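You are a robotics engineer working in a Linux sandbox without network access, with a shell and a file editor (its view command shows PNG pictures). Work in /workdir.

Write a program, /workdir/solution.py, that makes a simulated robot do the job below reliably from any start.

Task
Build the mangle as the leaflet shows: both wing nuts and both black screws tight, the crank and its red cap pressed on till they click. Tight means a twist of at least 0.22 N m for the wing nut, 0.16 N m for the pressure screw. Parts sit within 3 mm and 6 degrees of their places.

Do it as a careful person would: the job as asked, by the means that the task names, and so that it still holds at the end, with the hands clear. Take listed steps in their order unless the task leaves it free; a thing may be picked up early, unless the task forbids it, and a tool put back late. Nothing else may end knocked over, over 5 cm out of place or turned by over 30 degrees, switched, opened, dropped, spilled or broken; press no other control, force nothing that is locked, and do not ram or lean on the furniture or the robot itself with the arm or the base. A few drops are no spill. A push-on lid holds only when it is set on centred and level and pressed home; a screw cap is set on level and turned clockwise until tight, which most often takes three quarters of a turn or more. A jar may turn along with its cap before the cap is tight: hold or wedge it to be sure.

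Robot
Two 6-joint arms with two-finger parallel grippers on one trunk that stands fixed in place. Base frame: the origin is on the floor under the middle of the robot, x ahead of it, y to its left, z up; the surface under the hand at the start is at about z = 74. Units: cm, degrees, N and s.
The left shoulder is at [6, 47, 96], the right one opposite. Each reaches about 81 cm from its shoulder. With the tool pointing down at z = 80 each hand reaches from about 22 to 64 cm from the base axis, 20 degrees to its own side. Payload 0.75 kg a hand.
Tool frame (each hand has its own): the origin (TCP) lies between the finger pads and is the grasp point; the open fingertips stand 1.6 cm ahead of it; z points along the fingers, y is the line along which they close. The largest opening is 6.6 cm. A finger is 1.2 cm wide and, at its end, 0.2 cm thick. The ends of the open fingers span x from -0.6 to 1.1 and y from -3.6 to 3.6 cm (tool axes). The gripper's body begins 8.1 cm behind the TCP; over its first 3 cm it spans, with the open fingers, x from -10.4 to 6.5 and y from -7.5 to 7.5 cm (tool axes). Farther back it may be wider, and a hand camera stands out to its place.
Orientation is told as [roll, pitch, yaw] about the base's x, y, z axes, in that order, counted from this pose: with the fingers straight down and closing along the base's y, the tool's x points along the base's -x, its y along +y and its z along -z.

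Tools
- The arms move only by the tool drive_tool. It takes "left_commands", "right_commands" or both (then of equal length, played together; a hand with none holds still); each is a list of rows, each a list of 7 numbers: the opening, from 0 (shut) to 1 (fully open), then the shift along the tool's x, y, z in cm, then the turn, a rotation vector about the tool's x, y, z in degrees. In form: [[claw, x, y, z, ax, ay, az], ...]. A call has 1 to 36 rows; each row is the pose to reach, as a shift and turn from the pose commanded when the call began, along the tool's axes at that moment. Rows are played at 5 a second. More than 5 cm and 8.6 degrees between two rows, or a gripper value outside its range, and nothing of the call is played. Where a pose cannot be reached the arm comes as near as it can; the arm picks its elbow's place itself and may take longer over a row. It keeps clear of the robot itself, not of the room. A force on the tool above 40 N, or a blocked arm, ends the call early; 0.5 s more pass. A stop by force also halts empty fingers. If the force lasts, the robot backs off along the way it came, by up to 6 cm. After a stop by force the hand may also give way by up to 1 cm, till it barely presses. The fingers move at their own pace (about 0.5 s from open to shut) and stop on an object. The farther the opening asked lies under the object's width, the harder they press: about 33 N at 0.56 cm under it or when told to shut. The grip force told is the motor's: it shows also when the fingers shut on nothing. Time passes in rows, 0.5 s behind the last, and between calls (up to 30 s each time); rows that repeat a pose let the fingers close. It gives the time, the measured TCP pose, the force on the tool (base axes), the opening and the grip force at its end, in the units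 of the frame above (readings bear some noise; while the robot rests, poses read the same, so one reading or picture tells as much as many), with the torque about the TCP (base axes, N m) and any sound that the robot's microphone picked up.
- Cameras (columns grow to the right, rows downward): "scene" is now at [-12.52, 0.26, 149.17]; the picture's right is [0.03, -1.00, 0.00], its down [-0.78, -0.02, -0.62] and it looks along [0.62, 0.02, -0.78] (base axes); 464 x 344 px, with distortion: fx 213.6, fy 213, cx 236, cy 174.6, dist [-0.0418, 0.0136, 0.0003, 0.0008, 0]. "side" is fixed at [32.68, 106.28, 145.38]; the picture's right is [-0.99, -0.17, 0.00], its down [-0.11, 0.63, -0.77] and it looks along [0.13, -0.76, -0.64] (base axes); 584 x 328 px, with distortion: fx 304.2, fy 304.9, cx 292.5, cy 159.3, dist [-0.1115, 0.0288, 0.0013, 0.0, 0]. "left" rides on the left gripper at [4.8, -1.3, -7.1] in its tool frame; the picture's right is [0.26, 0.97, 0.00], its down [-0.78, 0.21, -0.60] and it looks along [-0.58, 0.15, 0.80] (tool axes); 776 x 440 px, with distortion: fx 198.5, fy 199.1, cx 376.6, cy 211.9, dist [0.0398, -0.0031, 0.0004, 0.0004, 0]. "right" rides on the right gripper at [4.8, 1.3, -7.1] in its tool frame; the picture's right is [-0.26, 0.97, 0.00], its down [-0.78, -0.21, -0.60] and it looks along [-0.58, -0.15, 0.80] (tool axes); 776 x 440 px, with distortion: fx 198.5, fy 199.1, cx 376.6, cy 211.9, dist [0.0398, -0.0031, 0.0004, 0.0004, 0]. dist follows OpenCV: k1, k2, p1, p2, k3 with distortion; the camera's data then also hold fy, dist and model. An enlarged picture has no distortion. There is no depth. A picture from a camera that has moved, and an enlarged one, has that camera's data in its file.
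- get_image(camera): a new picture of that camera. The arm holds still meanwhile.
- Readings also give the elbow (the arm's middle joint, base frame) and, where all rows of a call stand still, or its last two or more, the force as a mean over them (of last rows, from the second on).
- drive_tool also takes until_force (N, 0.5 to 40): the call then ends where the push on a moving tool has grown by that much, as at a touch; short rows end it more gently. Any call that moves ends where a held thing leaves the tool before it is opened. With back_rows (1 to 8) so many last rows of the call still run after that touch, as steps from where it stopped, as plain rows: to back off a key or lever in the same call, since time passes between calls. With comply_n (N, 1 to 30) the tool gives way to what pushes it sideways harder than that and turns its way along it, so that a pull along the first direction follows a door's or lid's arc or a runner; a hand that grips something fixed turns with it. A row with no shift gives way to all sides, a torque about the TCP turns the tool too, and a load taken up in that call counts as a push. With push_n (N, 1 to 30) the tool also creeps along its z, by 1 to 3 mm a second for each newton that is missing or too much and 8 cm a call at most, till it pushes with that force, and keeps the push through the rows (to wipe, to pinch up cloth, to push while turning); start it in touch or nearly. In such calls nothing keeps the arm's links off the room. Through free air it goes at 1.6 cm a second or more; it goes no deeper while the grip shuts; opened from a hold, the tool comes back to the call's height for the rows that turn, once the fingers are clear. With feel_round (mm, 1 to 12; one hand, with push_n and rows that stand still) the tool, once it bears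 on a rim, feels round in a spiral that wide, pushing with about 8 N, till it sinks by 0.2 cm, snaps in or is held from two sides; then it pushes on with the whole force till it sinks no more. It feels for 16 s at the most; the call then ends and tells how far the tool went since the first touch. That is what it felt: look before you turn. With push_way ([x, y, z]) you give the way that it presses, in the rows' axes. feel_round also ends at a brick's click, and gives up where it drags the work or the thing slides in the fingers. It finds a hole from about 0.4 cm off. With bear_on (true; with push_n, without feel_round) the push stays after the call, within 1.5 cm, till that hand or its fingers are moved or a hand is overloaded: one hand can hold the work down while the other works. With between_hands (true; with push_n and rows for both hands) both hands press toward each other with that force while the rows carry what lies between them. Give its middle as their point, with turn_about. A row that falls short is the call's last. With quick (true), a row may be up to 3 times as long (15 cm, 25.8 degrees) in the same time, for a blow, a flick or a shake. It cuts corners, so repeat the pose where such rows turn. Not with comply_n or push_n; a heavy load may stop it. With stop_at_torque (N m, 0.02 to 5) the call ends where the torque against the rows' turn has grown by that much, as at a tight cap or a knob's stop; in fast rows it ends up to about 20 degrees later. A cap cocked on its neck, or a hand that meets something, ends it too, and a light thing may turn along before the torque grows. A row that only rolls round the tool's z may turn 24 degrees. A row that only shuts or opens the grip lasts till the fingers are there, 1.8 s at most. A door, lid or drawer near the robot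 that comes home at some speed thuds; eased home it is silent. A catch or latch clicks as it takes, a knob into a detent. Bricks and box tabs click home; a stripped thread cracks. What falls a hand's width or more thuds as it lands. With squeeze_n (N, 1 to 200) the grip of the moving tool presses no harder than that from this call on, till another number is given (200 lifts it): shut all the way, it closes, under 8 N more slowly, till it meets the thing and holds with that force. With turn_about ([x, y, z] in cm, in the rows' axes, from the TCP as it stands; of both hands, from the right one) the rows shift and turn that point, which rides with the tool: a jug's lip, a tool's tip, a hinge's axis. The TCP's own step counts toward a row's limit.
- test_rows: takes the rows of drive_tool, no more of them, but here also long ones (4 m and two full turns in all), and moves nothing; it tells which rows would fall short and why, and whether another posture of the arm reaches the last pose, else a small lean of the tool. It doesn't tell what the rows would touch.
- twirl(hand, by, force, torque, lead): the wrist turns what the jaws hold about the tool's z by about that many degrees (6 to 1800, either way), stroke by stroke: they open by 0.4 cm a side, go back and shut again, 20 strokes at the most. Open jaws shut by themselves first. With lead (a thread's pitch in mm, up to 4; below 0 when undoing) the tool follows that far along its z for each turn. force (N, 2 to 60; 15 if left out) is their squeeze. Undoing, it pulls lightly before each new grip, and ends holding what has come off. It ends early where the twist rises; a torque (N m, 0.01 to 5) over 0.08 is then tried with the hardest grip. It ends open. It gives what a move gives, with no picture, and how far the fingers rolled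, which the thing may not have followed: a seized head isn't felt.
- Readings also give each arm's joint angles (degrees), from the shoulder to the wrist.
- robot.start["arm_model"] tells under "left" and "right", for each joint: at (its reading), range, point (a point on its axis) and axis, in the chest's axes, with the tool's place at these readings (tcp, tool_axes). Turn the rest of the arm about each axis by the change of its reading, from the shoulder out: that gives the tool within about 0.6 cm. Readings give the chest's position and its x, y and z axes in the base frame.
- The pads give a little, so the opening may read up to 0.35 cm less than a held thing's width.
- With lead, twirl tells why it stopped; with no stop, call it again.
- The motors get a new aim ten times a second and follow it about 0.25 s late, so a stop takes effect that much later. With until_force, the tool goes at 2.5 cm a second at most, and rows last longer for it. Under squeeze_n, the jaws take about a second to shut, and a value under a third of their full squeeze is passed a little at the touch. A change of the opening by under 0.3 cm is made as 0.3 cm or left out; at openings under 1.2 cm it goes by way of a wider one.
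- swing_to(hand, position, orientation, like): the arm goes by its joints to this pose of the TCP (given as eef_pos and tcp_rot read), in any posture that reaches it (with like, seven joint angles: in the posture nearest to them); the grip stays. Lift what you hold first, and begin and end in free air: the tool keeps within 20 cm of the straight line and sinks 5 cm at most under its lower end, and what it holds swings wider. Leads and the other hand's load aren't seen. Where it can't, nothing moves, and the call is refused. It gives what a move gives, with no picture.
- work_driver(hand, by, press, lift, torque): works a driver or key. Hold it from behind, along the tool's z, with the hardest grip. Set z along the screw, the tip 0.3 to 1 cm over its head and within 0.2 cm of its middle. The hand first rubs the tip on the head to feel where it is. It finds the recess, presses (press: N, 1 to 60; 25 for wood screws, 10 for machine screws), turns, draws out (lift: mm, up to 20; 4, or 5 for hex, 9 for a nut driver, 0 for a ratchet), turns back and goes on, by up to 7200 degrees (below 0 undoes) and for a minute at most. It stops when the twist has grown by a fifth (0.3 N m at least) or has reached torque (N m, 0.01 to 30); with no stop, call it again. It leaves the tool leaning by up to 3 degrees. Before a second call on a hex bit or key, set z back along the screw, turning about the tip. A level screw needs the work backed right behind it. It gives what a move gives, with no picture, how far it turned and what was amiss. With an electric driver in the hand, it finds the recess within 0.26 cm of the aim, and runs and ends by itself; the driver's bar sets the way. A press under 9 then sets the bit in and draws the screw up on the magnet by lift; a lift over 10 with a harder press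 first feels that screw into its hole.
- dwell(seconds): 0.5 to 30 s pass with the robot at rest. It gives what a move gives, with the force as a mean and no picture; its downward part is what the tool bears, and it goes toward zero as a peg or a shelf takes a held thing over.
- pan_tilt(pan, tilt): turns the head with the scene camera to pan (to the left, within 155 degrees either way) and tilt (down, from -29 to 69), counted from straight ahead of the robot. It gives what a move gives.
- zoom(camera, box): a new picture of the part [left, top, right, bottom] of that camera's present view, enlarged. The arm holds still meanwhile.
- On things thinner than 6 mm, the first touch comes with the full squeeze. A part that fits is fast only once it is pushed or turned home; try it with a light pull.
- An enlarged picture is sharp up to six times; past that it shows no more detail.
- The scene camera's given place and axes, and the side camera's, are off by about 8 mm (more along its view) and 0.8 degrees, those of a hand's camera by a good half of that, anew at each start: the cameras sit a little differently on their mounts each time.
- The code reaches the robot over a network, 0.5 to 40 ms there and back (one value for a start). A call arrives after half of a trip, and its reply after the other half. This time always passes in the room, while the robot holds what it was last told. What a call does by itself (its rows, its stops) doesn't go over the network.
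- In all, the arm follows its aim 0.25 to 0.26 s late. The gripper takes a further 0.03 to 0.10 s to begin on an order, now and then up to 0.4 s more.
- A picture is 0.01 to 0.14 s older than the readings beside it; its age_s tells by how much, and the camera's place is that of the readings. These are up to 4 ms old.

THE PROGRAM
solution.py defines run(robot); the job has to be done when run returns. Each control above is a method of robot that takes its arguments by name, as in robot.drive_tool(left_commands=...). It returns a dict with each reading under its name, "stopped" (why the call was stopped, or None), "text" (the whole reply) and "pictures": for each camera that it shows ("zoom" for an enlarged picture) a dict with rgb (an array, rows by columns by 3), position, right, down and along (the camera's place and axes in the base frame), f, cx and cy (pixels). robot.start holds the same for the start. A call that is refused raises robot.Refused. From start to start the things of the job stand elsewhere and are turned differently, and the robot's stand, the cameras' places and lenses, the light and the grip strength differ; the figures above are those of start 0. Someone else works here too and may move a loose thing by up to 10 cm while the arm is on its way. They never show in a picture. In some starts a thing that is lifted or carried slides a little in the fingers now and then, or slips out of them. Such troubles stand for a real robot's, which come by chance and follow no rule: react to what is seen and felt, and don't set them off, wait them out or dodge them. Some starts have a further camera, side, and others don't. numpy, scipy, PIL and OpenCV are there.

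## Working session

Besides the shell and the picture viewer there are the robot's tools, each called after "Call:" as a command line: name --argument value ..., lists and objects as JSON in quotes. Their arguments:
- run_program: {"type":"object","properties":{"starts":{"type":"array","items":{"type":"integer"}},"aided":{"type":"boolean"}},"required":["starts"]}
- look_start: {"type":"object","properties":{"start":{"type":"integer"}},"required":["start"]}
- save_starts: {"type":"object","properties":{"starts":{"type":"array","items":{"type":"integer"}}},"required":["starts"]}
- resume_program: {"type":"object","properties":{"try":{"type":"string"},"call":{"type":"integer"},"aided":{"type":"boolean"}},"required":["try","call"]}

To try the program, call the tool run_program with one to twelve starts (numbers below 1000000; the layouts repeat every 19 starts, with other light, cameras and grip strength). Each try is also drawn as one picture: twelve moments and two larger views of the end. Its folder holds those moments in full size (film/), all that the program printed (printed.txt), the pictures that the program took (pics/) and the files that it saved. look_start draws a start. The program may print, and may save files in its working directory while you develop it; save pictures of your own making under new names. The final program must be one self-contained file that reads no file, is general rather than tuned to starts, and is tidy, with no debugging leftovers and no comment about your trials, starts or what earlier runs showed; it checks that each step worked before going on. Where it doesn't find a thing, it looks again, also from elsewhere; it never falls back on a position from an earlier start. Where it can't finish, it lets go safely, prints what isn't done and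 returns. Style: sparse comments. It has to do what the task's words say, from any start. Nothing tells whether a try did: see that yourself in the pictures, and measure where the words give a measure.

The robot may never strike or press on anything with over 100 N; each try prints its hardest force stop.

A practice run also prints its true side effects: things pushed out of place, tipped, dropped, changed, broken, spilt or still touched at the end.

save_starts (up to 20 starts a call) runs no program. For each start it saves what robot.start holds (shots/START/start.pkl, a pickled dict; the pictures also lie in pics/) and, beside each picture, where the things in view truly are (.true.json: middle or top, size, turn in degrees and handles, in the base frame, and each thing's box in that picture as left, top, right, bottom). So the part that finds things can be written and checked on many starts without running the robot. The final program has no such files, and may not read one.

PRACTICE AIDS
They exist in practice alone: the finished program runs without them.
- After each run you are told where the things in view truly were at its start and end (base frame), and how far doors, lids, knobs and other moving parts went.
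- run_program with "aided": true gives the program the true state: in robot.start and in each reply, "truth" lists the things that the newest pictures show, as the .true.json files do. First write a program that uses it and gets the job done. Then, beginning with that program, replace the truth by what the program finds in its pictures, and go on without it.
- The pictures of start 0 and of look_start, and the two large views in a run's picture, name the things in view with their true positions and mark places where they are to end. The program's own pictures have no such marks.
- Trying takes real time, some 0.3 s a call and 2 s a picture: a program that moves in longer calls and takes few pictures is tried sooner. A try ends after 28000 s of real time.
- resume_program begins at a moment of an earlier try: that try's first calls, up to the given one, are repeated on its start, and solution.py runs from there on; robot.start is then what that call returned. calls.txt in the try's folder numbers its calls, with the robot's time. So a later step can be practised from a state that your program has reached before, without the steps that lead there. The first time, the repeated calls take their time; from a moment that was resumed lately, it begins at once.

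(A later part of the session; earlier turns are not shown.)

```bash
cd /workdir/dev; cat job.py
```

```text
from walk import *

# ---------------------------------------------------------------- putting a thing in

SIDES = (-1, 1)
PRESS_Z, RED_Z, SPRING_Z, BUTTON_Z, BAR_TOP, COLLAR_X = 10.4, 10.04, 12.24, 14.38, POST_TOP + BAR, 12.23
SCREW_LOOSE, SCREW_TIGHT, PITCH = 16.5, 16.0, 0.125

# stroke, opening between strokes, the twist that is tight, the turns till then, height of the fingertips
WINDINGS = {'wing nut': (180, 4.2, 0.22, 6.1, 0.5), 'screw': (240, 4.4, 0.16, 4.0, KNOB_Z + 0.1)}


@dataclass
class Seat:
    """Where a thing goes in the frame. Along the way out: where it can first catch, where it is clear of all, and
    how far it may fall. Across that way: the play to search in, and the points of the thing that have to be true.
    Where the thing would hide its seat, that is looked at from aside (toward the camera, back, up, and rolled).
    A thing that goes in at a slant comes to rest in another pose."""
    T: np.ndarray
    entry: float
    hover: float
    drop: float = 0.0
    play: tuple = (0.65, 0.65)
    points: tuple = ((0, 0, 0),)
    level: bool = False
    aside: tuple = None
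    bite: float = 0.9
    rest: np.ndarray = None

    @property
    def home(self):
        return self.T if self.rest is None else self.rest


PAN_SEAT = Seat(shift(0, 0, FLOOR), 0.6, 3.0)


class Fitter(Walker):
    def loose(self, name):
        """The nearest thing of a kind that is not yet built in."""
        things = [t for t in self.world.all(name) if not t.within(self.world.frame)]
        if not things:
            raise Trouble(f'no {name} to be found')
        return min(things, key=lambda t: np.linalg.norm(t.T[:3, 3] - self.left.chain.base))

    def axes(self, seat):
        """The two directions across a seat's way out, and that way itself, in the base frame."""
        return self.world.frame.T[:3, [1, 2, 0] if seat.level else [0, 1, 2]].T

    def hovering(self, goal, seat):
        (ahead, y, z, roll), R = seat.aside or (0, 0, 0, 0), self.world.frame.T[:3, :3]
        place = goal[:3, 3] + seat.hover * self.axes(seat)[2] + R @ (0, y, z)
        return pose(place, rot(roll * R[:, 0]) @ goal[:3, :3]) @ shift(ahead, 0, 0)

    def seatings(self, thing, seat):
        """The grasps with which a thing can be put in: value, grasp, the thing's turn on its seat, the height to let go at."""
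        arm, frame, out = self.fitter(thing), self.world.frame, self.axes(seat)[2]
        cloud = self.world.cloud([thing])
        found, known = [], {}
        for G in grasps(thing.name):
            period, opening = thing.kind.period, min(span(thing.name, G) + 0.6, OPEN)
            spins = np.arange(0, 360, period) if period else np.array([0, 180]) - yaw_of(G[:, 1:])
            for spin in spins:
                goal = frame.T @ seat.T @ turn(0, 0, spin) @ G
                key = (np.round(goal, 2) + 0.0).tobytes()
                if key not in known:
                    known[key] = None
                    qs = [arm.solve(T, slack=0.5) for T in (goal, self.hovering(goal, seat))]
                    if all(q is not None and abs(q[4]) > 12 for q in qs):
                        rooms = ((h, arm.room(raised(goal, h, out), cloud, opening)) for h in np.arange(0, seat.drop + 0.01, 0.2))
                        known[key] = next(((-0.6 * h + 0.3 * min(r[0], 1.5) - (qs[0][5] / 140) ** 2, h) for h, r in rooms
                                           if r[0] > 0.4 and r[1] > 0.08), None)
                if known[key]:
                    found.append((known[key][0], G, spin, known[key][1]))
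        return found

    def fetch(self, thing, seat, rehearse=False):
        """Takes a thing in a way that suits its seat; gives the seat for this grasp, or None if the grasp failed."""
        arm, seatings = self.fitter(thing), self.seatings(thing, seat)
        if not seatings:
            raise Trouble(f'no way to put in the {thing.name}')
        best = max(s[0] for s in seatings)
        seatings = [s for s in seatings if s[0] > best - 2.0]
        takes = self.bring(thing, list({id(s[1]): s[1] for s in seatings}.values()))
        _, G, opening, spin, height = max(((value + s[0], G, opening, *s[2:]) for value, G, opening in takes
                                           for s in seatings if s[1] is G), key=lambda option: option[0])
        seat = replace(seat, T=seat.T @ turn(0, 0, spin), drop=height)
        self.log(f'fetch {thing.name} lean {angle(G[:3, 2], -EZ):.0f} height {height:.1f}')  #DBG
        if rehearse:
            self.use(arm)
            arm.travel(self.hovering(self.world.frame.T @ seat.T @ G, seat), 4.0)
            self.locate(arm)
        return seat if self.take(arm, thing, G, opening) else None

    def aim(self, thing, T):
        """The tool's pose that has a held thing at a place in the frame."""
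        return self.world.frame.T @ T @ inv(thing.seat)

    def sight_in(self, arm, thing):
        """Finds the frame and the held thing in the hand's pictures."""
        sight = self.recall(arm) if thing.name == 'pan' else self.locate(arm)
        self.holds(arm, thing, sight if thing.kind.size > 5 else None)

    def height(self, arm, goal, out=EZ):
        return (arm.T - goal)[:3, 3] @ out

    def work_in(self, arm, goal, seat):
        """Feeds a thing in by short steps, and rubs it round wherever it is held up. True once it is past its entry."""
        a, b, out = self.axes(seat)
        sizes, aim = [1.0, 1.3], seat.entry - 0.3
        for _ in range(12):
            arm.line(raised(goal, aim, out), 0.25, False)
            height = self.height(arm, goal, out)
            self.log(f'  feed {aim - seat.entry:.2f} {self.axes(seat) @ (arm.T - raised(goal, seat.entry, out))[:3, 3]} {gap(arm.T, goal)[1]:.1f} f {self.axes(seat) @ arm.force}')  #DBG
            if height >= seat.entry - seat.bite and height > aim + (0.17 if arm.force @ out > 4 else 0.33):
                if not sizes:
                    return False
                size = sizes.pop(0)
                arm.rub(raised(goal, aim, out), size * seat.play[0] * a, size * seat.play[1] * b)
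                height = self.height(arm, goal, out)
                self.log(f'  rubbed {self.axes(seat) @ (arm.T - raised(goal, seat.entry, out))[:3, 3]} {gap(arm.T, goal)[1]:.1f} f {self.axes(seat) @ arm.force}')  #DBG
            if height < seat.entry - seat.bite:
                return True
            aim = min(height, seat.entry + 0.1) - 0.4
        return False

    def find_shaft(self, arm):
        """Where the end of the drive roller's shaft is across the frame."""
        frame, roller, end = self.world.frame, self.world.all('drive roller')[0], (15.0, 0, 0)
        sight = arm.look(apply(roller.T, end), 2.0)
        fit = self.world.track(sight, roller, spread(0.1, 0.15, 0.15, 0.02, 0.02, 0.02), 0.25)
        found = apply(inv(frame.T) @ sight.camera @ fit.T, end)
        self.log(f'shaft {fit.score:.2f} n {fit.count} {found}', sight, [roller], fit)  #DBG
        return found[1:] if fit.score > 0.3 else (0, DRIVE_Z)

    def suits(self, arm, thing, seat):
        """Whether a thing can be put in as it now sits in the hand."""
        if (gap(inv(thing.seat), thing.grasp) < np.array([0.5, 7])).all():
            return True
        goal, out = self.aim(thing, seat.T), self.axes(seat)[2]
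        room = arm.room(raised(goal, seat.drop, out), self.world.cloud([thing]), min(arm.opening + 0.6, OPEN))
        return room[0] > 0.3 and room[1] > 0.03 and all(arm.solve(raised(goal, h, out), slack=0.4) is not None for h in (0, seat.hover))

    def thread(self, arm, thing, seat):
        """Brings a held thing to its seat, lines it up and works it in past its entry; gives the tool's goal or None."""
        out = self.axes(seat)[2]
        arm.travel(self.hovering(self.aim(thing, seat.T), seat))
        self.sight_in(arm, thing)
        if seat.level:
            seat.T[1:3, 3] = self.find_shaft(arm)
        for attempt, hop in enumerate((0, 0.2, -0.2, 0.4, -0.4)):
            if not self.suits(arm, thing, seat):
                return None
            if seat.aside and not attempt:
                arm.line(raised(self.aim(thing, seat.T), seat.entry + 2.2, out))
            arm.line(raised(self.aim(thing, seat.T), seat.entry + 0.7, out), 1.0)
            (self.holds if seat.aside else self.sight_in)(arm, thing)
            goal = self.aim(thing, seat.T)
            goal = raised(goal, hop, np.cross(goal[:3, 1], out))
            arm.settle(raised(goal, seat.entry + 0.3, out), 0.07, apply(thing.seat, seat.points), 4, out)
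            self.log(f'  settle {arm.misses}')  #DBG
            self.truth(arm, thing)  #DBG
            if self.work_in(arm, goal, seat):
                self.truth(arm, thing)  #DBG
                return goal
        arm.line(raised(goal, seat.entry + 1.5, out))
        return None

    def lower(self, arm, goal, end, out=EZ):
        """Moves the tool in to a distance from a goal, in stages, as long as nothing holds it up."""
        start = self.height(arm, goal, out)
        for height in np.linspace(start, end, math.ceil(max(start - end, 0) / 1.5) + 1)[1:]:
            arm.line(raised(goal, height, out), 0.4, False)
            self.log(f'  lower {height:.2f} {self.world.frame.T[:3, :3].T @ (arm.T - raised(goal, height, out))[:3, 3]} f {arm.force}')  #DBG
            if self.height(arm, goal, out) > height + 0.6:
                break

    def release(self, arm, thing, T, lift=None):
        """Lets go of a thing that belongs at T in the frame, and draws the hand up or back."""
        opening = min(span(thing.name, inv(thing.seat)) + 0.7, OPEN)
        thing.attach(self.world.frame, T)
        with suppress(Bump, Lost):
            arm.relax()
        arm.grip(opening)
        arm.line(backed(arm.T, 4) if lift is None else self.above(arm, arm.T, lift))

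    def seated(self, arm, thing, seat, turns=(0,), within=0.65):
        """Checks in pictures that a thing sits at its seat; where it does not, finds how it lies."""
        T, out = thing.seat, EX if seat.level else EZ
        period = thing.kind.period if len(turns) > 1 else 0
        perches = [pose(h * out) @ T for h in np.linspace(0, seat.entry, 2 + int(seat.entry / 1.5))]
        for guesses in ([T @ turn(0, 0, a) for a in turns[1:]], [P @ turn(0, 0, a) for P in perches for a in turns]):
            score = self.inspect(arm, thing, guesses)
            found = thing.seat @ turn(0, 0, yaw_of(inv(thing.seat) @ T) if period or not thing.kind.period else 0)
            off = np.abs(apply(found, thing.shape.vertices) - apply(T, thing.shape.vertices)).max()
            self.truth(arm, thing)  #DBG
            self.stack(arm)  #DBG
            self.log(f'seated {thing.name} {score:.2f} off {off:.2f}')  #DBG
            if score > (0.36 if len(guesses) >= len(turns) else 0.42) and off < within:
                thing.seat = pose(T[:3, 3], thing.seat[:3, :3]) if period else T
                return True
            if len(guesses) < len(turns):
                thing.seat = T
                if 'roller' in thing.name:
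                    self.face(arm, thing.T[:3, 3], 26, 40, bearing=yaw_of(self.world.frame.T) + 90)
        if score > 0.36 or self.recover(thing):
            return False
        print(f'The {thing.name} is hard to see at its seat, and lies nowhere else.')
        thing.attach(self.world.frame, T)
        return True

    def fit(self, name, seat, finish, adjust=None):
        """Takes a thing of a kind, works it into its seat and finishes there; begins anew where a step fails."""
        frame, thing, plan = self.world.frame, self.loose(name), None
        arm, plain = self.fitter(thing), name not in ('wing nut', 'crank', 'cap')

        def action():
            nonlocal plan
            if plain and plan and not thing.carried_by(arm) and gap(thing.T, frame.T @ plan.home)[0] < 1.5:
                self.use(arm)
                arm.travel(self.hovering(frame.T @ plan.T @ thing.grasp, replace(plan, hover=plan.hover + 2)))
                thing.attach(frame, plan.home)
                if self.seated(arm, thing, plan):
                    return True
            if plan is None or not thing.carried_by(arm):
                plan = self.fetch(thing, seat, seat.aside and name != 'cap')
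                if plan is None:
                    return False
                plan = adjust(thing, plan) if adjust else plan
            try:
                goal = None
                with suppress(Barred):
                    goal = self.thread(arm, thing, plan)
                if goal is not None:
                    return finish(arm, thing, plan, goal)
            except Lost as lost:
                if lost.args or thing.host is not arm or gap(arm.trail @ thing.seat, frame.T @ plan.T)[0] > plan.hover + 1:
                    raise
                self.release(arm, thing, plan.home)
                return self.seated(arm, thing, plan) and plain
            self.put_back(arm, thing)
            return False
        self.persist(thing, action, 'put in')

    def let_down(self, arm, thing, seat, goal):
        self.lower(arm, goal, seat.drop or -0.1)
        if self.height(arm, goal) > seat.drop + 0.8:
            arm.line(raised(goal, seat.hover))
            return False
        self.release(arm, thing, seat.T, max(seat.hover - seat.drop - 2, 3))
        if seat.aside:
            arm.line(self.hovering(goal, replace(seat, hover=seat.hover + 2)))
        return self.seated(arm, thing, seat)

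    def press(self, arm, goal, out, most):
        """Pushes toward a goal, harder and harder, till it clicks."""
        with suppress(Bump):
            for force in range(6, most + 1, 3):
                if arm.clicks or self.height(arm, goal, out) < -0.7:
                    break
                arm.push(raised(goal, self.height(arm, goal, out) - 0.1, out), -out, force)
                self.log(f'  push {force} {self.world.frame.T[:3, :3].T @ (arm.T - goal)[:3, 3]} {gap(arm.T, goal)[1]:.1f} f {self.world.frame.T[:3, :3].T @ arm.force}')  #DBG
        arm.push(arm.T, -out, 0)

    def press_home(self, arm, thing, seat, goal):
        """Presses a thing on the shaft; where the pads would slip first, the fingertips press on its face."""
        out, arm.clicks = self.axes(seat)[2], 0
        face, narrow = (HUB, 1.7) if thing.name == 'crank' else (thing.kind.high[2], 0.0)
        tips = raised(goal, face - apply(inv(thing.seat), FINGERS[0].vertices)[:, 2].min(), out)
        self.lower(arm, goal, 0.3, out)
        self.press(arm, goal, out, 18)
        self.release(arm, thing, seat.T)
        for _ in range(4):
            if not arm.clicks:
                arm.grip(narrow)
                arm.line(raised(tips, 1.2, out))
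                arm.settle(raised(tips, 0.8, out), 0.1, tries=3, up=out)
                self.lower(arm, tips, 0.1, out)
                self.press(arm, tips, out, 39)
                arm.line(backed(arm.T, 3))
            if arm.clicks:
                return True
            if not self.seated(arm, thing, seat) and not thing.within(self.world.frame):
< truncated lines 284-370 >
... (thing.kind.low + thing.kind.high) / 2) + (self.world.frame.T[:3, 3] * (-1, -1, 0))  #DBG
            frame = [x['centre'] for x in items if 'frame' in x['name']]  #DBG
            for x in items:  #DBG
                off = np.array(x['centre']) - np.array(frame[0]) * (1, 1, 0) - mid if frame else np.ones(3) * 9  #DBG
                if np.linalg.norm(off) < 1.5 and abs(max(x['size']) - max(thing.kind.high - thing.kind.low)) < 0.4:  #DBG
                    self.log(f'     truth {x["name"]} off {self.world.frame.T[:3, :3].T @ off} yaw {x["yaw"]} tilt {x["tilt"]}')  #DBG


# ---------------------------------------------------------------- the leaflet's steps

class Job(Fitter):
    def prepare(self):
        frame, bar, pan = self.world.frame, self.loose('top bar'), self.loose('pan')
        ahead = state_of(frame.T) - (max(frame.T[0, 3] - 35, 0), 0, 0)
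        self.park(bar, ahead)
        if not self.seatings(pan, PAN_SEAT):
            self.bring(pan, grasps('pan'))
            self.park(pan, ahead)
            self.walk_frame()

    def put_pan(self):
        """The pan goes in by one corner first, which finds the corner of the rim."""
        arm, frame, pan, plan = self.left, self.world.frame, self.loose('pan'), None

        def action():
            nonlocal plan
            if plan is None or not pan.carried_by(arm):
                plan = self.fetch(pan, PAN_SEAT, rehearse=True)
                if plan is None:
                    return False
            arm.travel(self.aim(pan, shift(0, -14, 3) @ plan.T))
            self.sight_in(arm, pan)
            k = np.sign((plan.T @ inv(pan.seat))[0, 2])
            corner = shift(k * 8.5, -5, FLOOR)

            def at(inward, height, tilt):
                lean = corner @ turn(4.5 * tilt, 3.2 * k * tilt, 0) @ inv(corner)
                return self.aim(pan, shift(-k * inward, inward, height) @ lean @ plan.T)
            arm.trace([shift(*-y * frame.T[:3, 1]) @ at(0.45, 1.8, 1) for y in np.linspace(13, 0, 7)])
            self.sight_in(arm, pan)
            arm.settle(at(0.45, 0.9, 1), 0.15, tries=2)
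            for step in ((0.45, 0.0, 1), (-0.5, 0.0, 1), (-0.5, -0.1, 0)):
                arm.trace([blend(arm.T, at(*step), s) for s in (0.25, 0.5, 0.75, 1)], False)
                self.log(f'  pan {step} {frame.T[:3, :3].T @ (arm.T - at(0, 0, step[2]))[:3, 3]} f {arm.force}')  #DBG
            self.release(arm, pan, plan.T, 4.0)
            done = self.seated(arm, pan, plan)
            arm.line(shift(*-12 * frame.T[:3, 1]) @ arm.T)
            return done
        self.persist(pan, action, 'put in')
        pan.shape = HOLLOW_PAN

    def put_pair(self, name, z, *args, **options):
        for k in SIDES:
            self.fit(name, Seat(shift(k * WALL_X, 0, z), *args, **options), self.let_down)

    def put_brass(self):
        self.put_pair('brass bearing', SLOT_FOOT, POST_TOP - SLOT_FOOT, 16.0, 6.0, (0.65, 0.2))

    def put_rollers(self):
        def finish(arm, roller, seat, goal):
            """The drive roller is left at the stop against which the crank will press it."""
            self.lower(arm, goal, 0.1)
            goal = pose(-0.3 * self.axes(seat)[0]) @ goal
            arm.line(raised(goal, 0.1), 0.15, False)
            return self.let_down(arm, roller, replace(seat, T=shift(-0.3, 0, 0) @ seat.T), goal)
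        self.fit('drive roller', Seat(shift(0.07, 0, DRIVE_Z), 1.3, 15.5, play=(0.65, 0.1)), finish)
        self.fit('blue roller', Seat(shift(0, 0, PRESS_Z), 2.5, 11.5, play=(0.3, 0.5)), self.let_down)

    def put_red(self):
        self.put_pair('red bearing', RED_Z, POST_TOP - RED_Z, 10.6, 2.4, (0.65, 0.2))

    def put_springs(self):
        self.put_pair('spring', SPRING_Z, 1.2, 8.4, 0.6, (0.45, 0.45), bite=0.55)

    def put_buttons(self):
        self.put_pair('button', BUTTON_Z, 0.72, 6.3, 0.4, (0.45, 0.45), bite=0.4)

    def put_bar(self):
        frame, studs = self.world.frame, [(k * WALL_X, k * STUD_Y, 0) for k in SIDES]

        def finish(arm, bar, seat, goal):
            """The bar is swung a little on its way down, in case one end is still on top of its stud."""
            heights = np.linspace(self.height(arm, goal), seat.entry - 1.4, 25)
            arm.trace([raised(goal, h) @ turn(0, 0, 2 * math.sin(n * math.pi / 4)) for n, h in enumerate(heights)], False)
            self.truth(arm, bar)  #DBG
            return self.let_down(arm, bar, seat, goal)
        self.fit('top bar', Seat(shift(0, 0, POST_TOP), STUD_TOP - POST_TOP, 6.0, points=studs, aside=(7, -6.5, 0, 0), bite=0.45), finish)
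        frame.shape, frame.merged = TOPPED_FRAME, self.world.all('top bar')

    def put_nuts(self):
        frame = self.world.frame

        def adjust(nut, seat):
            yaw = yaw_of(inv(frame.T) @ self.rolled(self.aim(nut, seat.T), -90) @ nut.seat)
            return replace(seat, T=flat(*seat.T[:3, 3], yaw))

        def finish(arm, nut, seat, goal):
            arm.line(raised(goal, 0.45), 0.25, False)
            self.tighten(nut, seat.T[:3, 3])
            return True
        for k in SIDES:
            self.fit('wing nut', Seat(shift(k * WALL_X, k * STUD_Y, BAR_TOP), STUD_TOP - BAR_TOP, 5.0, play=(0.45, 0.45), bite=0.7), finish, adjust)

    def plan_carry(self, screw, holes):
        """The arm, the grasp and the seat for standing a screw in the first of some holes that can be reached, or None."""
        frame, cloud = self.world.frame, self.world.cloud([screw])
        if screw.T[2, 2] > 0.99:
            candidates = [G for lean in LEANS + (54, 62) for G in shifting_grasps('screw', screw.T, lean)]
        else:
            candidates = turning_grasps('screw', screw.T, [0])
        every = [(value, arm, G, opening) for arm in (self.left, self.right) for value, G, opening in self.options(arm, screw, candidates)
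                 if arm.solve(raised(screw.T @ G, 4), slack=0.8) is not None
                 and (not screw.within(frame) or arm.solve(undoing(screw.T, screw.T @ G)[-1], arm.solve(screw.T @ G), 3) is not None)]
        for hole in holes:
            found = []
            for value, arm, G, opening in every:
                for spin in range(0, 360, 20):
                    T = hole @ turn(0, 0, spin)
                    there = self.rate(arm, frame.T @ T @ G, cloud, opening, hover=4.0)
                    if there is not None and arm.solve(raised(frame.T @ T @ G, 4.5), slack=1) is not None:
                        found.append((value + there + (arm is self.left), arm, G, opening, T))
            if found:
                return max(found, key=lambda f: f[0])[1:]
        return None

    def stand_screw(self, screw, holes):
        """Leaves a screw standing in the first of some holes; it goes by way of another, or of the table, if no arm reaches that far."""
        arm, T = None, None

        def action():
            nonlocal arm, T
            if arm is None or not screw.carried_by(arm):
                plan = self.plan_carry(screw, holes)
                if plan is None:
                    self.shift_thing(screw, lambda place: self.options(self.left, screw, turning_grasps('screw', place, [0]), place, True))
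                    return False
                arm, G, opening, T = plan
                self.log(f'carry by {arm.side} lean {angle(G[:3, 2], -EZ):.0f} to {T[:3, 3]}')  #DBG
                if not self.take(arm, screw, G, opening):
                    return False
            seat = Seat(T, BAR_TOP - SCREW_LOOSE, 4.2, play=(0.45, 0.45), bite=0.7)
            goal = self.thread(arm, screw, seat)
            if goal is None:
                if not self.suits(arm, screw, seat):
                    self.put_back(arm, screw)
                return False
            self.lower(arm, goal, -0.1)
            self.release(arm, screw, T, 3.0)
            return self.seated(arm, screw, seat, (0, -20, 20)) and gap(T, holes[0])[0] < 1
        self.persist(screw, action, 'put in')

    def put_screws(self):
        holes = [shift(k * WALL_X, 0, SCREW_LOOSE) for k in SIDES]
        for n in range(2):
            screw = self.loose('screw')
            self.stand_screw(screw, holes[n:])
            self.tighten(screw, np.r_[screw.seat[:2, 3], SCREW_TIGHT])

    def put_boards(self):
        """A board is set on its pins with the tongue raised, so that the hand keeps clear of the rollers and the bar."""
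        for k in (1, -1):
            T, holes = flat(0, k * BRACKET_PIN_Y, BRACKET_TOP, 90 + 90 * k), [(j * WALL_X, 0, 0) for j in SIDES]

            def finish(arm, board, seat, goal):
                self.holds(arm, board)  #DBG
                self.release(arm, board, T)
                arm.line(self.hovering(goal, replace(seat, hover=7.0)))
                return self.seated(arm, board, seat)
            self.fit('board', Seat(T @ shift(0, 0, 0.7) @ turn(16, 0, 0), 0.85, 4.0, 0.4, (0.9, 0.45), holes,
                                   aside=(0, 3.2 * k, 0.5, 14 * (k > 0)), bite=0.55, rest=T), finish)

    def put_crank(self):
        self.fit('crank', Seat(shift(COLLAR_X, 0, DRIVE_Z) @ turn(0, 90, 0), 3.1, 6.5, play=(0.5, 0.6), level=True, aside=(0, 2, 1.5, 0)), self.press_home)

    def put_cap(self):
        T = shift(COLLAR_X + HUB, 0, DRIVE_Z) @ turn(0, 90, 0) @ turn(0, 0, 90)
        self.fit('cap', Seat(T, 1.45, 5.0, play=(0.5, 0.6), level=True, aside=(0, 0, 2.5, 0), bite=0.7), self.press_home)

    def button_offset(self, k):
        """How far a button is off the middle between its posts, as seen from the side."""
        arm, frame = self.left if k < 0 else self.right, self.world.frame
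        button = max(self.world.all('button'), key=lambda b: k * b.seat[0, 3])
        button.seat, at = shift(k * WALL_X, 0, BUTTON_Z - 0.1), apply(frame.T, (k * WALL_X, 0, 14))
        self.face(arm, at, 15, 60, bearing=yaw_of(frame.T) + 90 * (k + 1))
        self.locate(arm)
        sight = arm.look(at, 3.5)
        fit = self.world.track(sight, button, spread(0.1, 0.3, 0.06, 3, 1.5, 0.1), 0.45)
        offset = apply(inv(frame.T) @ sight.camera @ fit.T, (0, 0, 0.75))[1]
        self.log(f'button {k} {fit.score:.2f} n {fit.count} {offset:.2f} {rotvec(inv(frame.T) @ sight.camera @ fit.T)}', sight, [button], fit)  #DBG
        self.stack(arm)  #DBG
        return offset

    def cage_roller(self, y):
        """Closes the fingers lightly round the blue roller, astride the bar, with their middle at a place across the frame."""
        arm, frame, cage = self.left, self.world.frame, grasp(0, y, PRESS_Z + 0.55, 0, 4)
        self.use(arm)
        arm.travel(raised(frame.T @ cage, 9.5), 5.0)
        self.locate(arm)
        goal = frame.T @ cage
        arm.line(raised(goal, 1.0))
        for _ in range(5):
            arm.line(goal)
            arm.send([arm.command])
            if (np.abs((inv(goal) @ arm.T)[:3, 3]) < (0.4, 0.04, 0.25)).all():
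                break
        arm.grip(0, 4)
        self.log(f'caged {y:.2f} {_} {rotvec(arm.T @ inv(goal))[2]:.1f} {frame.T[:3, :3].T @ (arm.T - goal)[:3, 3]} o {arm.opening} {arm.reply["left_finger_force"]}')  #DBG
        arm.grip(5.0)
        arm.line(raised(goal, 9.5))

    def level_bearing(self, k):
        """Presses two fingertips on the ledge that a red bearing makes outside its wall."""
        frame, opening = self.world.frame, 3.2
        cloud = self.world.cloud([t for t in self.world.things if t.name in IN_SLOTS])
        presses = [upright(k * (WALL_X + 0.7), 0, SPRING_Z + 0.2, 90 + 90 * k, lean) @ shift(0.15, 0, -TIP) for lean in (30, 38, 46)]
        ways = [(self.rate(arm, backed(frame.T @ P, 2), cloud, opening), arm, P) for arm in (self.left, self.right) for P in presses]
        ways = [way for way in ways if way[0] is not None]
        if not ways:
            raise Barred
        _, arm, P = max(ways, key=lambda way: way[0])
        self.use(arm)
        arm.travel(backed(frame.T @ P, 7), 4.6)
        self.locate(arm)
        goal, arm.claw = frame.T @ P, opening / OPEN
        arm.line(backed(raised(goal, 0.6), 1.5))
        arm.settle(backed(raised(goal, 0.6), 0.5), 0.1, tries=3)
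        arm.line(raised(goal, 0.6), 0.25, False)
        arm.line(raised(goal, -0.1), 0.25, False)
        for force in (3, 7):
            arm.push(raised(goal, self.height(arm, goal) - 0.05), -EZ, force)
            self.log(f'caged {k} {arm.side} {force} {frame.T[:3, :3].T @ (arm.T - goal)[:3, 3]} f {arm.force}')  #DBG
        arm.line(backed(raised(goal, 0.6), 1.0), 0.5, False)
        arm.line(backed(goal, 7))

    def right_springs(self):
        """The blue roller tends to lie off the crest of the other, and so to lever its springs against the posts."""
        aim, pressed = 0.0, False
        for attempt in range(14):
            offsets = np.array([self.button_offset(k) for k in SIDES])
            worst = np.abs(offsets).argmax()
            side = np.sign(offsets[worst])
            if abs(offsets[worst]) < (0.21 if attempt < 8 else 0.26):
                return
            pressed = side * offsets[1 - worst] < (-0.15 if pressed else 0.2)
            try:
                if pressed:
                    self.level_bearing(SIDES[worst])
                else:
                    aim = side * (min(side * aim + 0.07, 0.4) if side * aim > 0 else 0.15)
                    self.cage_roller(aim)
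            except (Bump, Barred):
                self.back_off()
        raise Trouble('the springs still lean')

    def withdraw(self):
        """Sets down what a hand still holds, and takes the hands out of the way."""
        for arm in sorted((self.left, self.right), key=lambda a: a is not self.busy):
            with suppress(Exception):
                for thing in [t for t in self.world.things if t.host is arm]:
                    self.put_back(arm, thing)
            with suppress(Exception):
                if arm.reply[arm.side + '_finger_force'] > 3:
                    arm.grip(arm.opening + 1.0)
                    arm.line(backed(arm.T, 3))
            with suppress(Exception):
                self.stand_aside(arm)


STEPS = (('survey', 'finding the parts'), ('prepare', 'making room'), ('put_pan', 'drip pan'),
         ('walk_frame', 'bringing the frame within reach'), ('put_brass', 'brass bearings'), ('put_rollers', 'rollers'),
         ('put_red', 'red bearings'), ('put_springs', 'springs'), ('put_buttons', 'buttons'), ('put_bar', 'top bar'),
         ('put_nuts', 'wing nuts'), ('put_screws', 'pressure screws'), ('put_boards', 'feed boards'),
         ('put_crank', 'crank'), ('put_cap', 'red cap'), ('right_springs', 'setting the springs upright'))


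def run(robot):
    job = Job(robot)
    for n, (step, _) in enumerate(STEPS):
        try:
            getattr(job, step)()
        except Exception as trouble:
            print(f'Stopped ({trouble!r}). Not done: ' + ', '.join(what for _, what in STEPS[n:]) + '.')
            break
    else:
        print('The mangle is built.')
    job.withdraw()
```

```bash
cd /workdir/dev; cat hands.py | head -330
```

```text
from arm import *

# ---------------------------------------------------------------- finding, taking and setting down

ROUND = [(0, 0, yaw) for yaw in range(0, 360, 20)]
ACROSS_X, ACROSS_Y = [(0, 0, 90), (0, 0, -90)], [(0, 0, 0), (0, 0, 180)]

# squeeze, height of the fingertips, and the places and bearings of the grasps
HOLDS = {
    'pan': (40, 0.6, [(0, y, yaw) for yaw in (0, 180) for y in (-4.85, 4.85)]),
    'brass bearing': (20, 0.9, ACROSS_X),
    'red bearing': (20, 1.1, ACROSS_X),
    'drive roller': (40, -1.0, ACROSS_Y),
    'blue roller': (40, -1.0, ACROSS_Y),
    'spring': (15, 1.3, ROUND),
    'button': (20, 0.55, ROUND),
    'top bar': (40, 0.3, ACROSS_Y),
    'wing nut': (25, 0.3, ACROSS_Y),
    'screw': (25, KNOB_Z + 0.05, [(0, 0, yaw) for yaw in range(0, 360, 60)]),
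    'block': (40, 1.4, ACROSS_Y),
    'board': (40, 0.15, [(0, 1.1, 0), (0, 1.1, 180)]),
    'crank': (40, 0.35, [(0, 0, 180)]),
    'cap': (40, 0.25, ROUND),
}
FLANGES = [(k * 0.985, 0, yaw) for k in (1, -1) for yaw in (0, 180)]
MORE_HOLDS = {
    'pan': [(x, k * 4.85, yaw) for x in (-4, 4) for k in (1, -1) for yaw in (0, 180)]
    + [(k * 8.35, 0, yaw) for k in (1, -1) for yaw in (90, -90)],
    'brass bearing': FLANGES, 'red bearing': FLANGES, 'wing nut': [(0, 0, yaw) for yaw in (25, -25, 155, -155, 90, -90)],
    'crank': [(0, 0, 0)], 'board': [(x, 1.1, yaw) for x in (-2.5, 2.5) for yaw in (0, 180)],
}
LEANS = (0, 12, 24, 35, 45, -12, -24, -35, -45)
FITTING_LEANS = {'pan': (15,), 'drive roller': (15,), 'blue roller': (15,), 'crank': (-20, -30), 'cap': (-20, -30)}
PADS = shift(PAD_X, 0, TIP - 0.6)
OVERTURNED = shift(0, 0, 0.97) @ turn(0, 180, 0)
IN_SLOTS = ('brass bearing', 'red bearing', 'spring', 'button')


def span(name, G):
    """How wide a thing is between the pads."""
    return {'pan': 0.3, 'top bar': 2.6, 'screw': 3.15, 'crank': 2.3}.get(name) or np.ptp(KINDS[name].shape.vertices @ G[:3, 1])


def widths(name, T, P, turns):
    """How wide a thing at T is between the pads of a tool at P, with the tool turned about the vertical."""
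    if name == 'pan':
        return np.full(len(turns), span(name, inv(T) @ P))
    solids = (apply(T, solid)[:, :2] - (P @ PADS)[:2, 3] for solid in KINDS[name].shape.solids)
    rims = (p[ConvexHull(p).vertices] @ (1, 1j) for p in solids)
    points = np.concatenate([np.linspace(p, np.roll(p, 1), 25).ravel() for p in rims])
    across = np.outer(np.exp(-1j * np.radians(yaw_of(P[:, 1:]) + np.array(turns))), points)
    return np.array([np.ptp(np.r_[0, p.real[np.abs(p.imag) < 0.65]]) for p in across])


def steady(name, T, G):
    """Whether a thing meets the pads squarely; else it turns as they close."""
    found = widths(name, T, T @ G, (0, -8, 8))
    return found[0] < found.min() + 0.03


def grasp(x, y, tip, yaw, lean=0.0, pad=PAD_X):
    """The tool's pose, in a thing's frame, with the fingertips at a height."""
    return upright(x, y, tip + 0.6, yaw, lean) @ shift(-pad, 0, 0.6 - TIP)


END_GRASPS = [OVERTURNED @ grasp(k * 10.5, 0.1, 0.33, 90 - 90 * j, -45 * j * k) for j in (1, -1) for k in (1, -1)]


def grasps(name):
    """The grasps for fitting a thing."""
    _, tip, places = HOLDS[name]
    leans = (0, 12, 24) if name in IN_SLOTS else FITTING_LEANS.get(name, (0,))
    found = [grasp(x, y, tip + 0.004 * abs(lean) * (tip < 1.5 and KINDS[name].size < 6), yaw, lean,
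                   0.0 if name in ('wing nut', 'screw') else PAD_X) for lean in leans for x, y, yaw in places]
    return [turn(roll, 0, 0) @ G for roll in (0, 12, -12, 24, -24, 34, -34) for G in found] if 'roller' in name else found


def shifting_grasps(name, T, lean):
    """The grasps on a thing, however it lies, that lean so far from the vertical."""
    _, tip, places = HOLDS[name]
    found = []
    for x, y, yaw in places + MORE_HOLDS.get(name, []):
        P = upright(x, y, tip + 0.6, yaw)
        up = (T @ P)[2]
        if abs(up[1]) < 0.45:
            P = P @ turn(0, math.degrees(math.atan2(-up[0], -up[2])) - lean, 0)
            found.append(pose(T[2, :3] * (0.004 * abs(lean) + max(TABLE + 0.85 - up[3], 0))) @ P @ shift(-PAD_X, 0, 0.6 - TIP))
    return found


def rough_grasps(name, T, lean):
    """Grasps on a small thing from all sides, and from those at which it is narrowest."""
    if KINDS[name].size > 6:
        return []
    x, y, z = apply(T, (4.76, 0, 4.6) if name == 'crank' else (0, 0, HOLDS[name][1] + 0.6))
    yaws = yaw_of(T[:, 2:]) + np.arange(0, 360, 5)
    found = widths(name, T, grasp(x, y, z, 0), yaws)
    narrowest = (found == ndimage.minimum_filter1d(found, 7, mode='wrap')) & (np.ptp(found) > 0.1)
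    yaws = yaws[(narrowest | (np.arange(len(yaws)) % 3 == 0)) & (found < OPEN - 1)]
    found = [inv(T) @ grasp(x, y, max(z - 0.6, TABLE + 0.25) + 0.004 * abs(lean), yaw, lean) for yaw in yaws]
    return [G for G in found if span(name, G) < OPEN - 1 and all(
        finger.distance(apply(inv(P), KINDS[name].cloud)).min() > 0.15 for finger, P in fingers(G, span(name, G) + 0.9))]


def standing(kind, rest, G):
    """The turn about its own axis with which a thing in a grasp can be set down in a pose of rest, or None."""
    spins = range(0, 360, kind.period) if kind.period else (0, 90 - yaw_of(G[:, 1:]), 270 - yaw_of(G[:, 1:]))
    ups = ((S, kind.rests[rest][2] @ S @ G) for S in (turn(0, 0, spin) for spin in spins))
    return next((S for S, up in ups if abs(up[1]) < 0.15 and up[2] < -0.53), None)


def turning_grasps(name, T, rests):
    """The grasps with which a thing can be turned far, from how it lies into one of some poses of rest."""
    return [G for make in (shifting_grasps, rough_grasps) for lean in (45, -45) if rests for G in make(name, T, lean)
            if any(standing(KINDS[name], rest, G) is not None for rest in rests) and steady(name, T, G)]


def undoing(T, P):
    """The poses of a tool at P that backs a screw at T out of the first turn of its thread."""
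    return [T @ shift(0, 0, 0.003 * a) @ turn(0, 0, a) @ inv(T) @ P for a in range(8, 97, 8)]


def swivel_arc(place, G):
    """The tool's poses as a board that is held by one end comes down from standing on the other, and swivels in the pads."""
    k, pivot = np.sign(G[0, 3]), shift(PAD_X, 0, TIP - 0.3)
    foot, way = shift(-k * 11.8, 0, 0), -k * np.sign(G[1, 1])
    return [place @ foot @ turn(0, -k * (80 - 77 * s), 0) @ inv(foot) @ G @ pivot @ turn(0, 90 * way * s, 0) @ inv(pivot)
            for s in np.linspace(0, 1, 13)]


def backed(T, distance):
    return T @ shift(0, 0, -distance)


class Hands:
    def __init__(self, robot):
        self.robot, self.world = robot, World()
        self.left, self.right = (Arm(robot, side, self.world) for side in ('left', 'right'))
        self.busy, self.scene_tint = None, None
        self.unrest, self.dice = 0.0, np.random.default_rng(0)

    def use(self, arm):
        """Gives one arm the room above the table."""
        if self.busy not in (None, arm):
            self.stand_aside(self.busy)
        self.busy = arm

    def stand_aside(self, arm, far=False):
        k = 1 if arm is self.left else -1
        arm.travel(upright(15, k * 78, 108, k * 70) if far else upright(35, k * 43, 104))
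        self.busy = None

    def overview(self):
        """The whole table as the scene camera sees it, with both arms out of its way."""
        for arm in sorted((self.left, self.right), key=lambda a: a is not self.busy):
            self.stand_aside(arm, far=True)
        self.robot.pan_tilt(pan=14, tilt=52)
        whole = View(self.robot.get_image(camera='scene')['pictures']['scene'])
        tiles = []
        for near, far in ((21, 50), (45, 78)):
            for y in range(-38, 90, 30):
                uv = whole.project(apply(inv(whole.told), box(near, far, y - 18, y + 18, TABLE, TABLE + 2)))
                window = np.r_[np.maximum(uv.min(0), 0), np.minimum(uv.max(0), (whole.w, whole.h))]
                if (window[2:] - window[:2]).min() > 25:
                    tiles.append(View(self.robot.zoom(camera='scene', box=[int(v) for v in window])['pictures']['zoom']))
        if self.scene_tint is None:
            self.scene_tint = table_tint(whole, whole.told)
        view = View(stitch(whole, tiles), self.scene_tint)
        return Sight(view, self.world.head, whole.told, inv(whole.told) @ view.told)

    def survey(self):
        world, whole = self.world, self.overview()
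        world.outline_table(whole)
        world.take_stock(whole, LARGE)
        if not world.all('frame'):
            raise Trouble('the frame is not to be seen')
        world.calibrate()
        world.outline_leaflet(whole)
        world.take_stock(whole, SMALL)
        world.calibrate()
        self.log('survey', whole, world.things)  #DBG
        middle = apply(world.frame.T, (0, 0, 6))
        small = np.mean([t.T[:3, 3] for t in world.things if t.kind.size < 6] or [middle], axis=0)
        for arm, aims in ((self.right, (0.6 * middle + 0.4 * small, small, 0.3 * middle + 0.7 * small)),
                          (self.left, (middle + (0, 12, 0), middle, middle))):
            best = 0.0
            for aim, roll, lean in zip(aims, (0, 70, -70), (35, 15, 45)):
                self.face(arm, aim, 30, lean, roll)
                sight = arm.look()
                fit = find_mount(sight.view, inv(arm.told_mount), arm.opening)
                if fit.score > best:
                    best, arm.mount = fit.score, inv(fit.T)
                if arm.tint is None:
                    arm.tint = table_tint(sight.view, sight.camera)
                sight.view.balance(arm.tint)
                sight.lens, sight.screens = arm.mount, fingers(inv(arm.mount), arm.opening)
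                self.register(sight, world.things)
                world.take_stock(sight, middle=aim, half=22)
                self.log(f'calibrate {arm.side} mount {fit.score:.2f} {np.round(arm.errors, 1)}', sight, world.things)  #DBG
        world.outline_table(whole)
        world.outline_leaflet(whole)

    def face(self, arm, point, distance, lean=30, roll=0, bearing=None):
        """Points the hand's camera at a place, from as near to the asked side as the arm can."""
        self.use(arm)
        if bearing is None:
            bearing = math.degrees(math.atan2(*(point - arm.chain.base)[1::-1]))
        cloud = self.world.cloud(arm=arm)
        for more, farther in ((m, f) for f in (0, 6, 12, 20) for m in (0, 10, 20, 30)):
            T = upright(*point, bearing, min(lean + more, 60)) @ turn(0, 0, roll) @ shift(-2.5, 0, 7 - distance - farther)
            if arm.solve(T, slack=2) is not None and arm.room(T, cloud, OPEN, arm.load()).min() > 3:
                return arm.travel(T, OPEN)
        raise Trouble('no place to look from')

    def glance(self, arm, point, half, *view):
        """A picture of a place from a side, or None if the hand does not get there."""
        try:
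            self.face(arm, point, *view)
            return arm.look(point, half)
        except Bump:
            self.back_off()
        except Trouble:
            pass

    def register(self, sight, things):
        """Fits the things on the table that are well in view, the largest first, and learns from them."""
        for thing in sorted((t for t in things if t.mark and t.name != 'rack'), key=lambda t: -len(t.kind.cloud)):
            X = inv(sight.camera) @ thing.T
            if X[2, 3] < 3 or sight.view.f[0] * thing.kind.size / np.linalg.norm(X[:3, 3]) < 11:
                continue
            prior = self.world.leeway(sight, X, 0.25, 1.5)
            radius = 3 * math.sqrt(np.linalg.inv(prior).diagonal()[:3].max())
            if radius > 0.5 * thing.kind.size + 0.6:
                continue
            fit = self.world.track(sight, thing, prior, radius)
            if fit.score > 0.33 and fit.count > 60:
                self.world.note(sight, thing, fit)
                if radius > 1.5:
                    self.world.calibrate()
        self.world.calibrate()

    def sight_of(self, arm, thing, margin):
        return arm.look(apply(thing.T, thing.shape.middle), 0.5 * np.linalg.norm(thing.kind.high - thing.kind.low) + margin)

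    def spot(self, arm, thing, reach=1.6, turned=None):
        """Finds a thing on the table exactly, from where the hand is. False if it is not near its place."""
        kind = thing.kind
        sight = self.sight_of(arm, thing, reach + 1)
        step = 12 if kind.size < 6 else 4
        count = round((turned or step) / step)
        yaws, rest = step * np.arange(-count, count + 1), pose(thing.T[2, 3] * EZ, thing.T[:3, :3])
        own = [t for t in self.world.things if t is thing or t.within(thing) and thing.name != 'frame']
        score, fit = self.world.find(sight, kind, apply(thing.T, thing.shape.middle), reach, own, yaws, rest)
        if score < 0.3:
            self.log(f'spot weak {score:.2f}')  #DBG
            fit = self.world.polish(sight, kind, thing.T, self.world.screens(sight, own))
        self.log(f'spot {thing.name} {score:.2f} edges {fit.score:.2f}', sight, [thing], fit)  #DBG
        expected = gap(sight.camera @ fit.T, thing.T)[0] < 0.6
        if score < 0.45 and (fit.score < (0.27 if expected else 0.4) or fit.count < 60):
            return False
        self.adopt(sight, thing, fit)
        return True

    def locate(self, arm, guesses=()):
        """Finds the frame exactly from where the hand is, at its known place or near one of some guesses."""
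        world, frame, sight = self.world, self.world.frame, arm.look()
        tries = []
        for mark in [frame.mark] + [Mark(F) for F in guesses]:
            frame.mark = mark
            X = inv(sight.camera) @ frame.T
            prior = world.leeway(sight, X, 0.5, 2.0) if guesses else 2 * world.leeway(sight, X, 0.12, 0.4)
            tries.append((world.track(sight, frame, prior, 0.8 if guesses else 0.4), mark))
        fit, frame.mark = max(tries, key=lambda t: t[0].score)
        before = arm.T  #DBG
        if fit.score > 0.37 and fit.count > 300 or fit.score > 0.52 and fit.count > 200:
            self.adopt(sight, frame, fit)
        elif guesses or fit.score < 0.22 and fit.count > 150:
            self.log(f'locate failed {fit.score:.2f} n {fit.count}', sight, [frame], fit)  #DBG
            raise Lost(frame)
        else:
            self.recall(arm)
        self.log(f'locate {fit.score:.2f} n {fit.count} fix {untwist(inv(before) @ arm.T)}', sight, [frame], fit)  #DBG
        return sight

    def recall(self, arm):
        """Takes the arm's true pose from its sighting of the frame in the most similar posture."""
        frame = self.world.frame
        known = [(q, X) for rig, q, X, _, _, mark in self.world.sightings if rig is arm and mark is frame.mark]
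        q, X = min(known, key=lambda k: np.abs(k[0] - arm.q).max(), default=(arm.q + 99, None))
        if np.abs(q - arm.q).max() < 25:
            arm.fix = frame.T @ inv(arm.forward(q) @ X)

    def inspect(self, arm, thing, guesses=()):
        """Finds how a thing sits in the frame: near its known place, or near one of some guesses. Gives the score."""
        self.locate(arm)
        known = thing.seat
        sight = self.sight_of(arm, thing, 1.0 + max([gap(known, T)[0] + 1 for T in guesses], default=0))
        tries = []
        for thing.seat in [known, *guesses]:
            A = carry(pose(R=(inv(thing.T) @ self.world.frame.T)[:3, :3]))
            play = np.array([0.15, 0.15, 0.3, 2.0, 2.0, 1.5]) * (1 if thing.seat is known else 3)
            tries.append(self.world.track(sight, thing, np.linalg.inv(A @ np.diag(play) ** 2 @ A.T), 3 * play[0]))
        fit = max(tries, key=lambda f: f.score * min(f.count / 60, 1) + 0.08 * (f is tries[0]))
        seat, thing.seat = inv(thing.host.T) @ sight.camera @ fit.T, known
        self.log(f'inspect {thing.name} {fit.score:.2f} n {fit.count} off {(seat - thing.seat)[:3, 3]} {rotvec(seat @ inv(thing.seat))} of {np.array([f.score for f in tries])}', sight, [thing], fit)  #DBG
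        if fit.score > 0.3:
            thing.seat = seat
        return fit.score

    def adopt(self, sight, thing, fit):
        """Takes a fit as a thing's place on the table, and as the arm's true pose hereabouts."""
        seen = sight.camera @ fit.T
        if not thing.kind.period:
            spin = turn(0, 0, yaw_of(inv(seen) @ thing.T))
            fit.T, seen = fit.T @ spin, seen @ spin
        d, w = gap(thing.T, levelled(seen, thing.T))
        if thing.mark is None or d > 0.35 or w * thing.kind.size > 15 or not self.world.sighted(thing.mark):
            thing.lay(levelled(seen, thing.T))
        self.world.note(sight, thing, fit)
        self.world.calibrate(1)
        sight.rig.fix = thing.T @ inv(sight.camera @ fit.T) @ sight.rig.fix

    def rate(self, arm, T, cloud, opening, load=(), hover=6.0, slack=1.0):
        """How good a pose is to go down to: None if it is out of reach or too close to other things."""
        if arm.spare(T) < slack:
            return None
        qs = [arm.solve(P, slack=slack) for P in (T, backed(T, hover))]
        if any(q is None or abs(q[4]) < 12 or abs(q[3]) > 125 for q in qs):
            return None
        room = np.min([arm.room(backed(T, d), cloud, opening, load) for d in (0, hover / 2, hover)], axis=0)
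```

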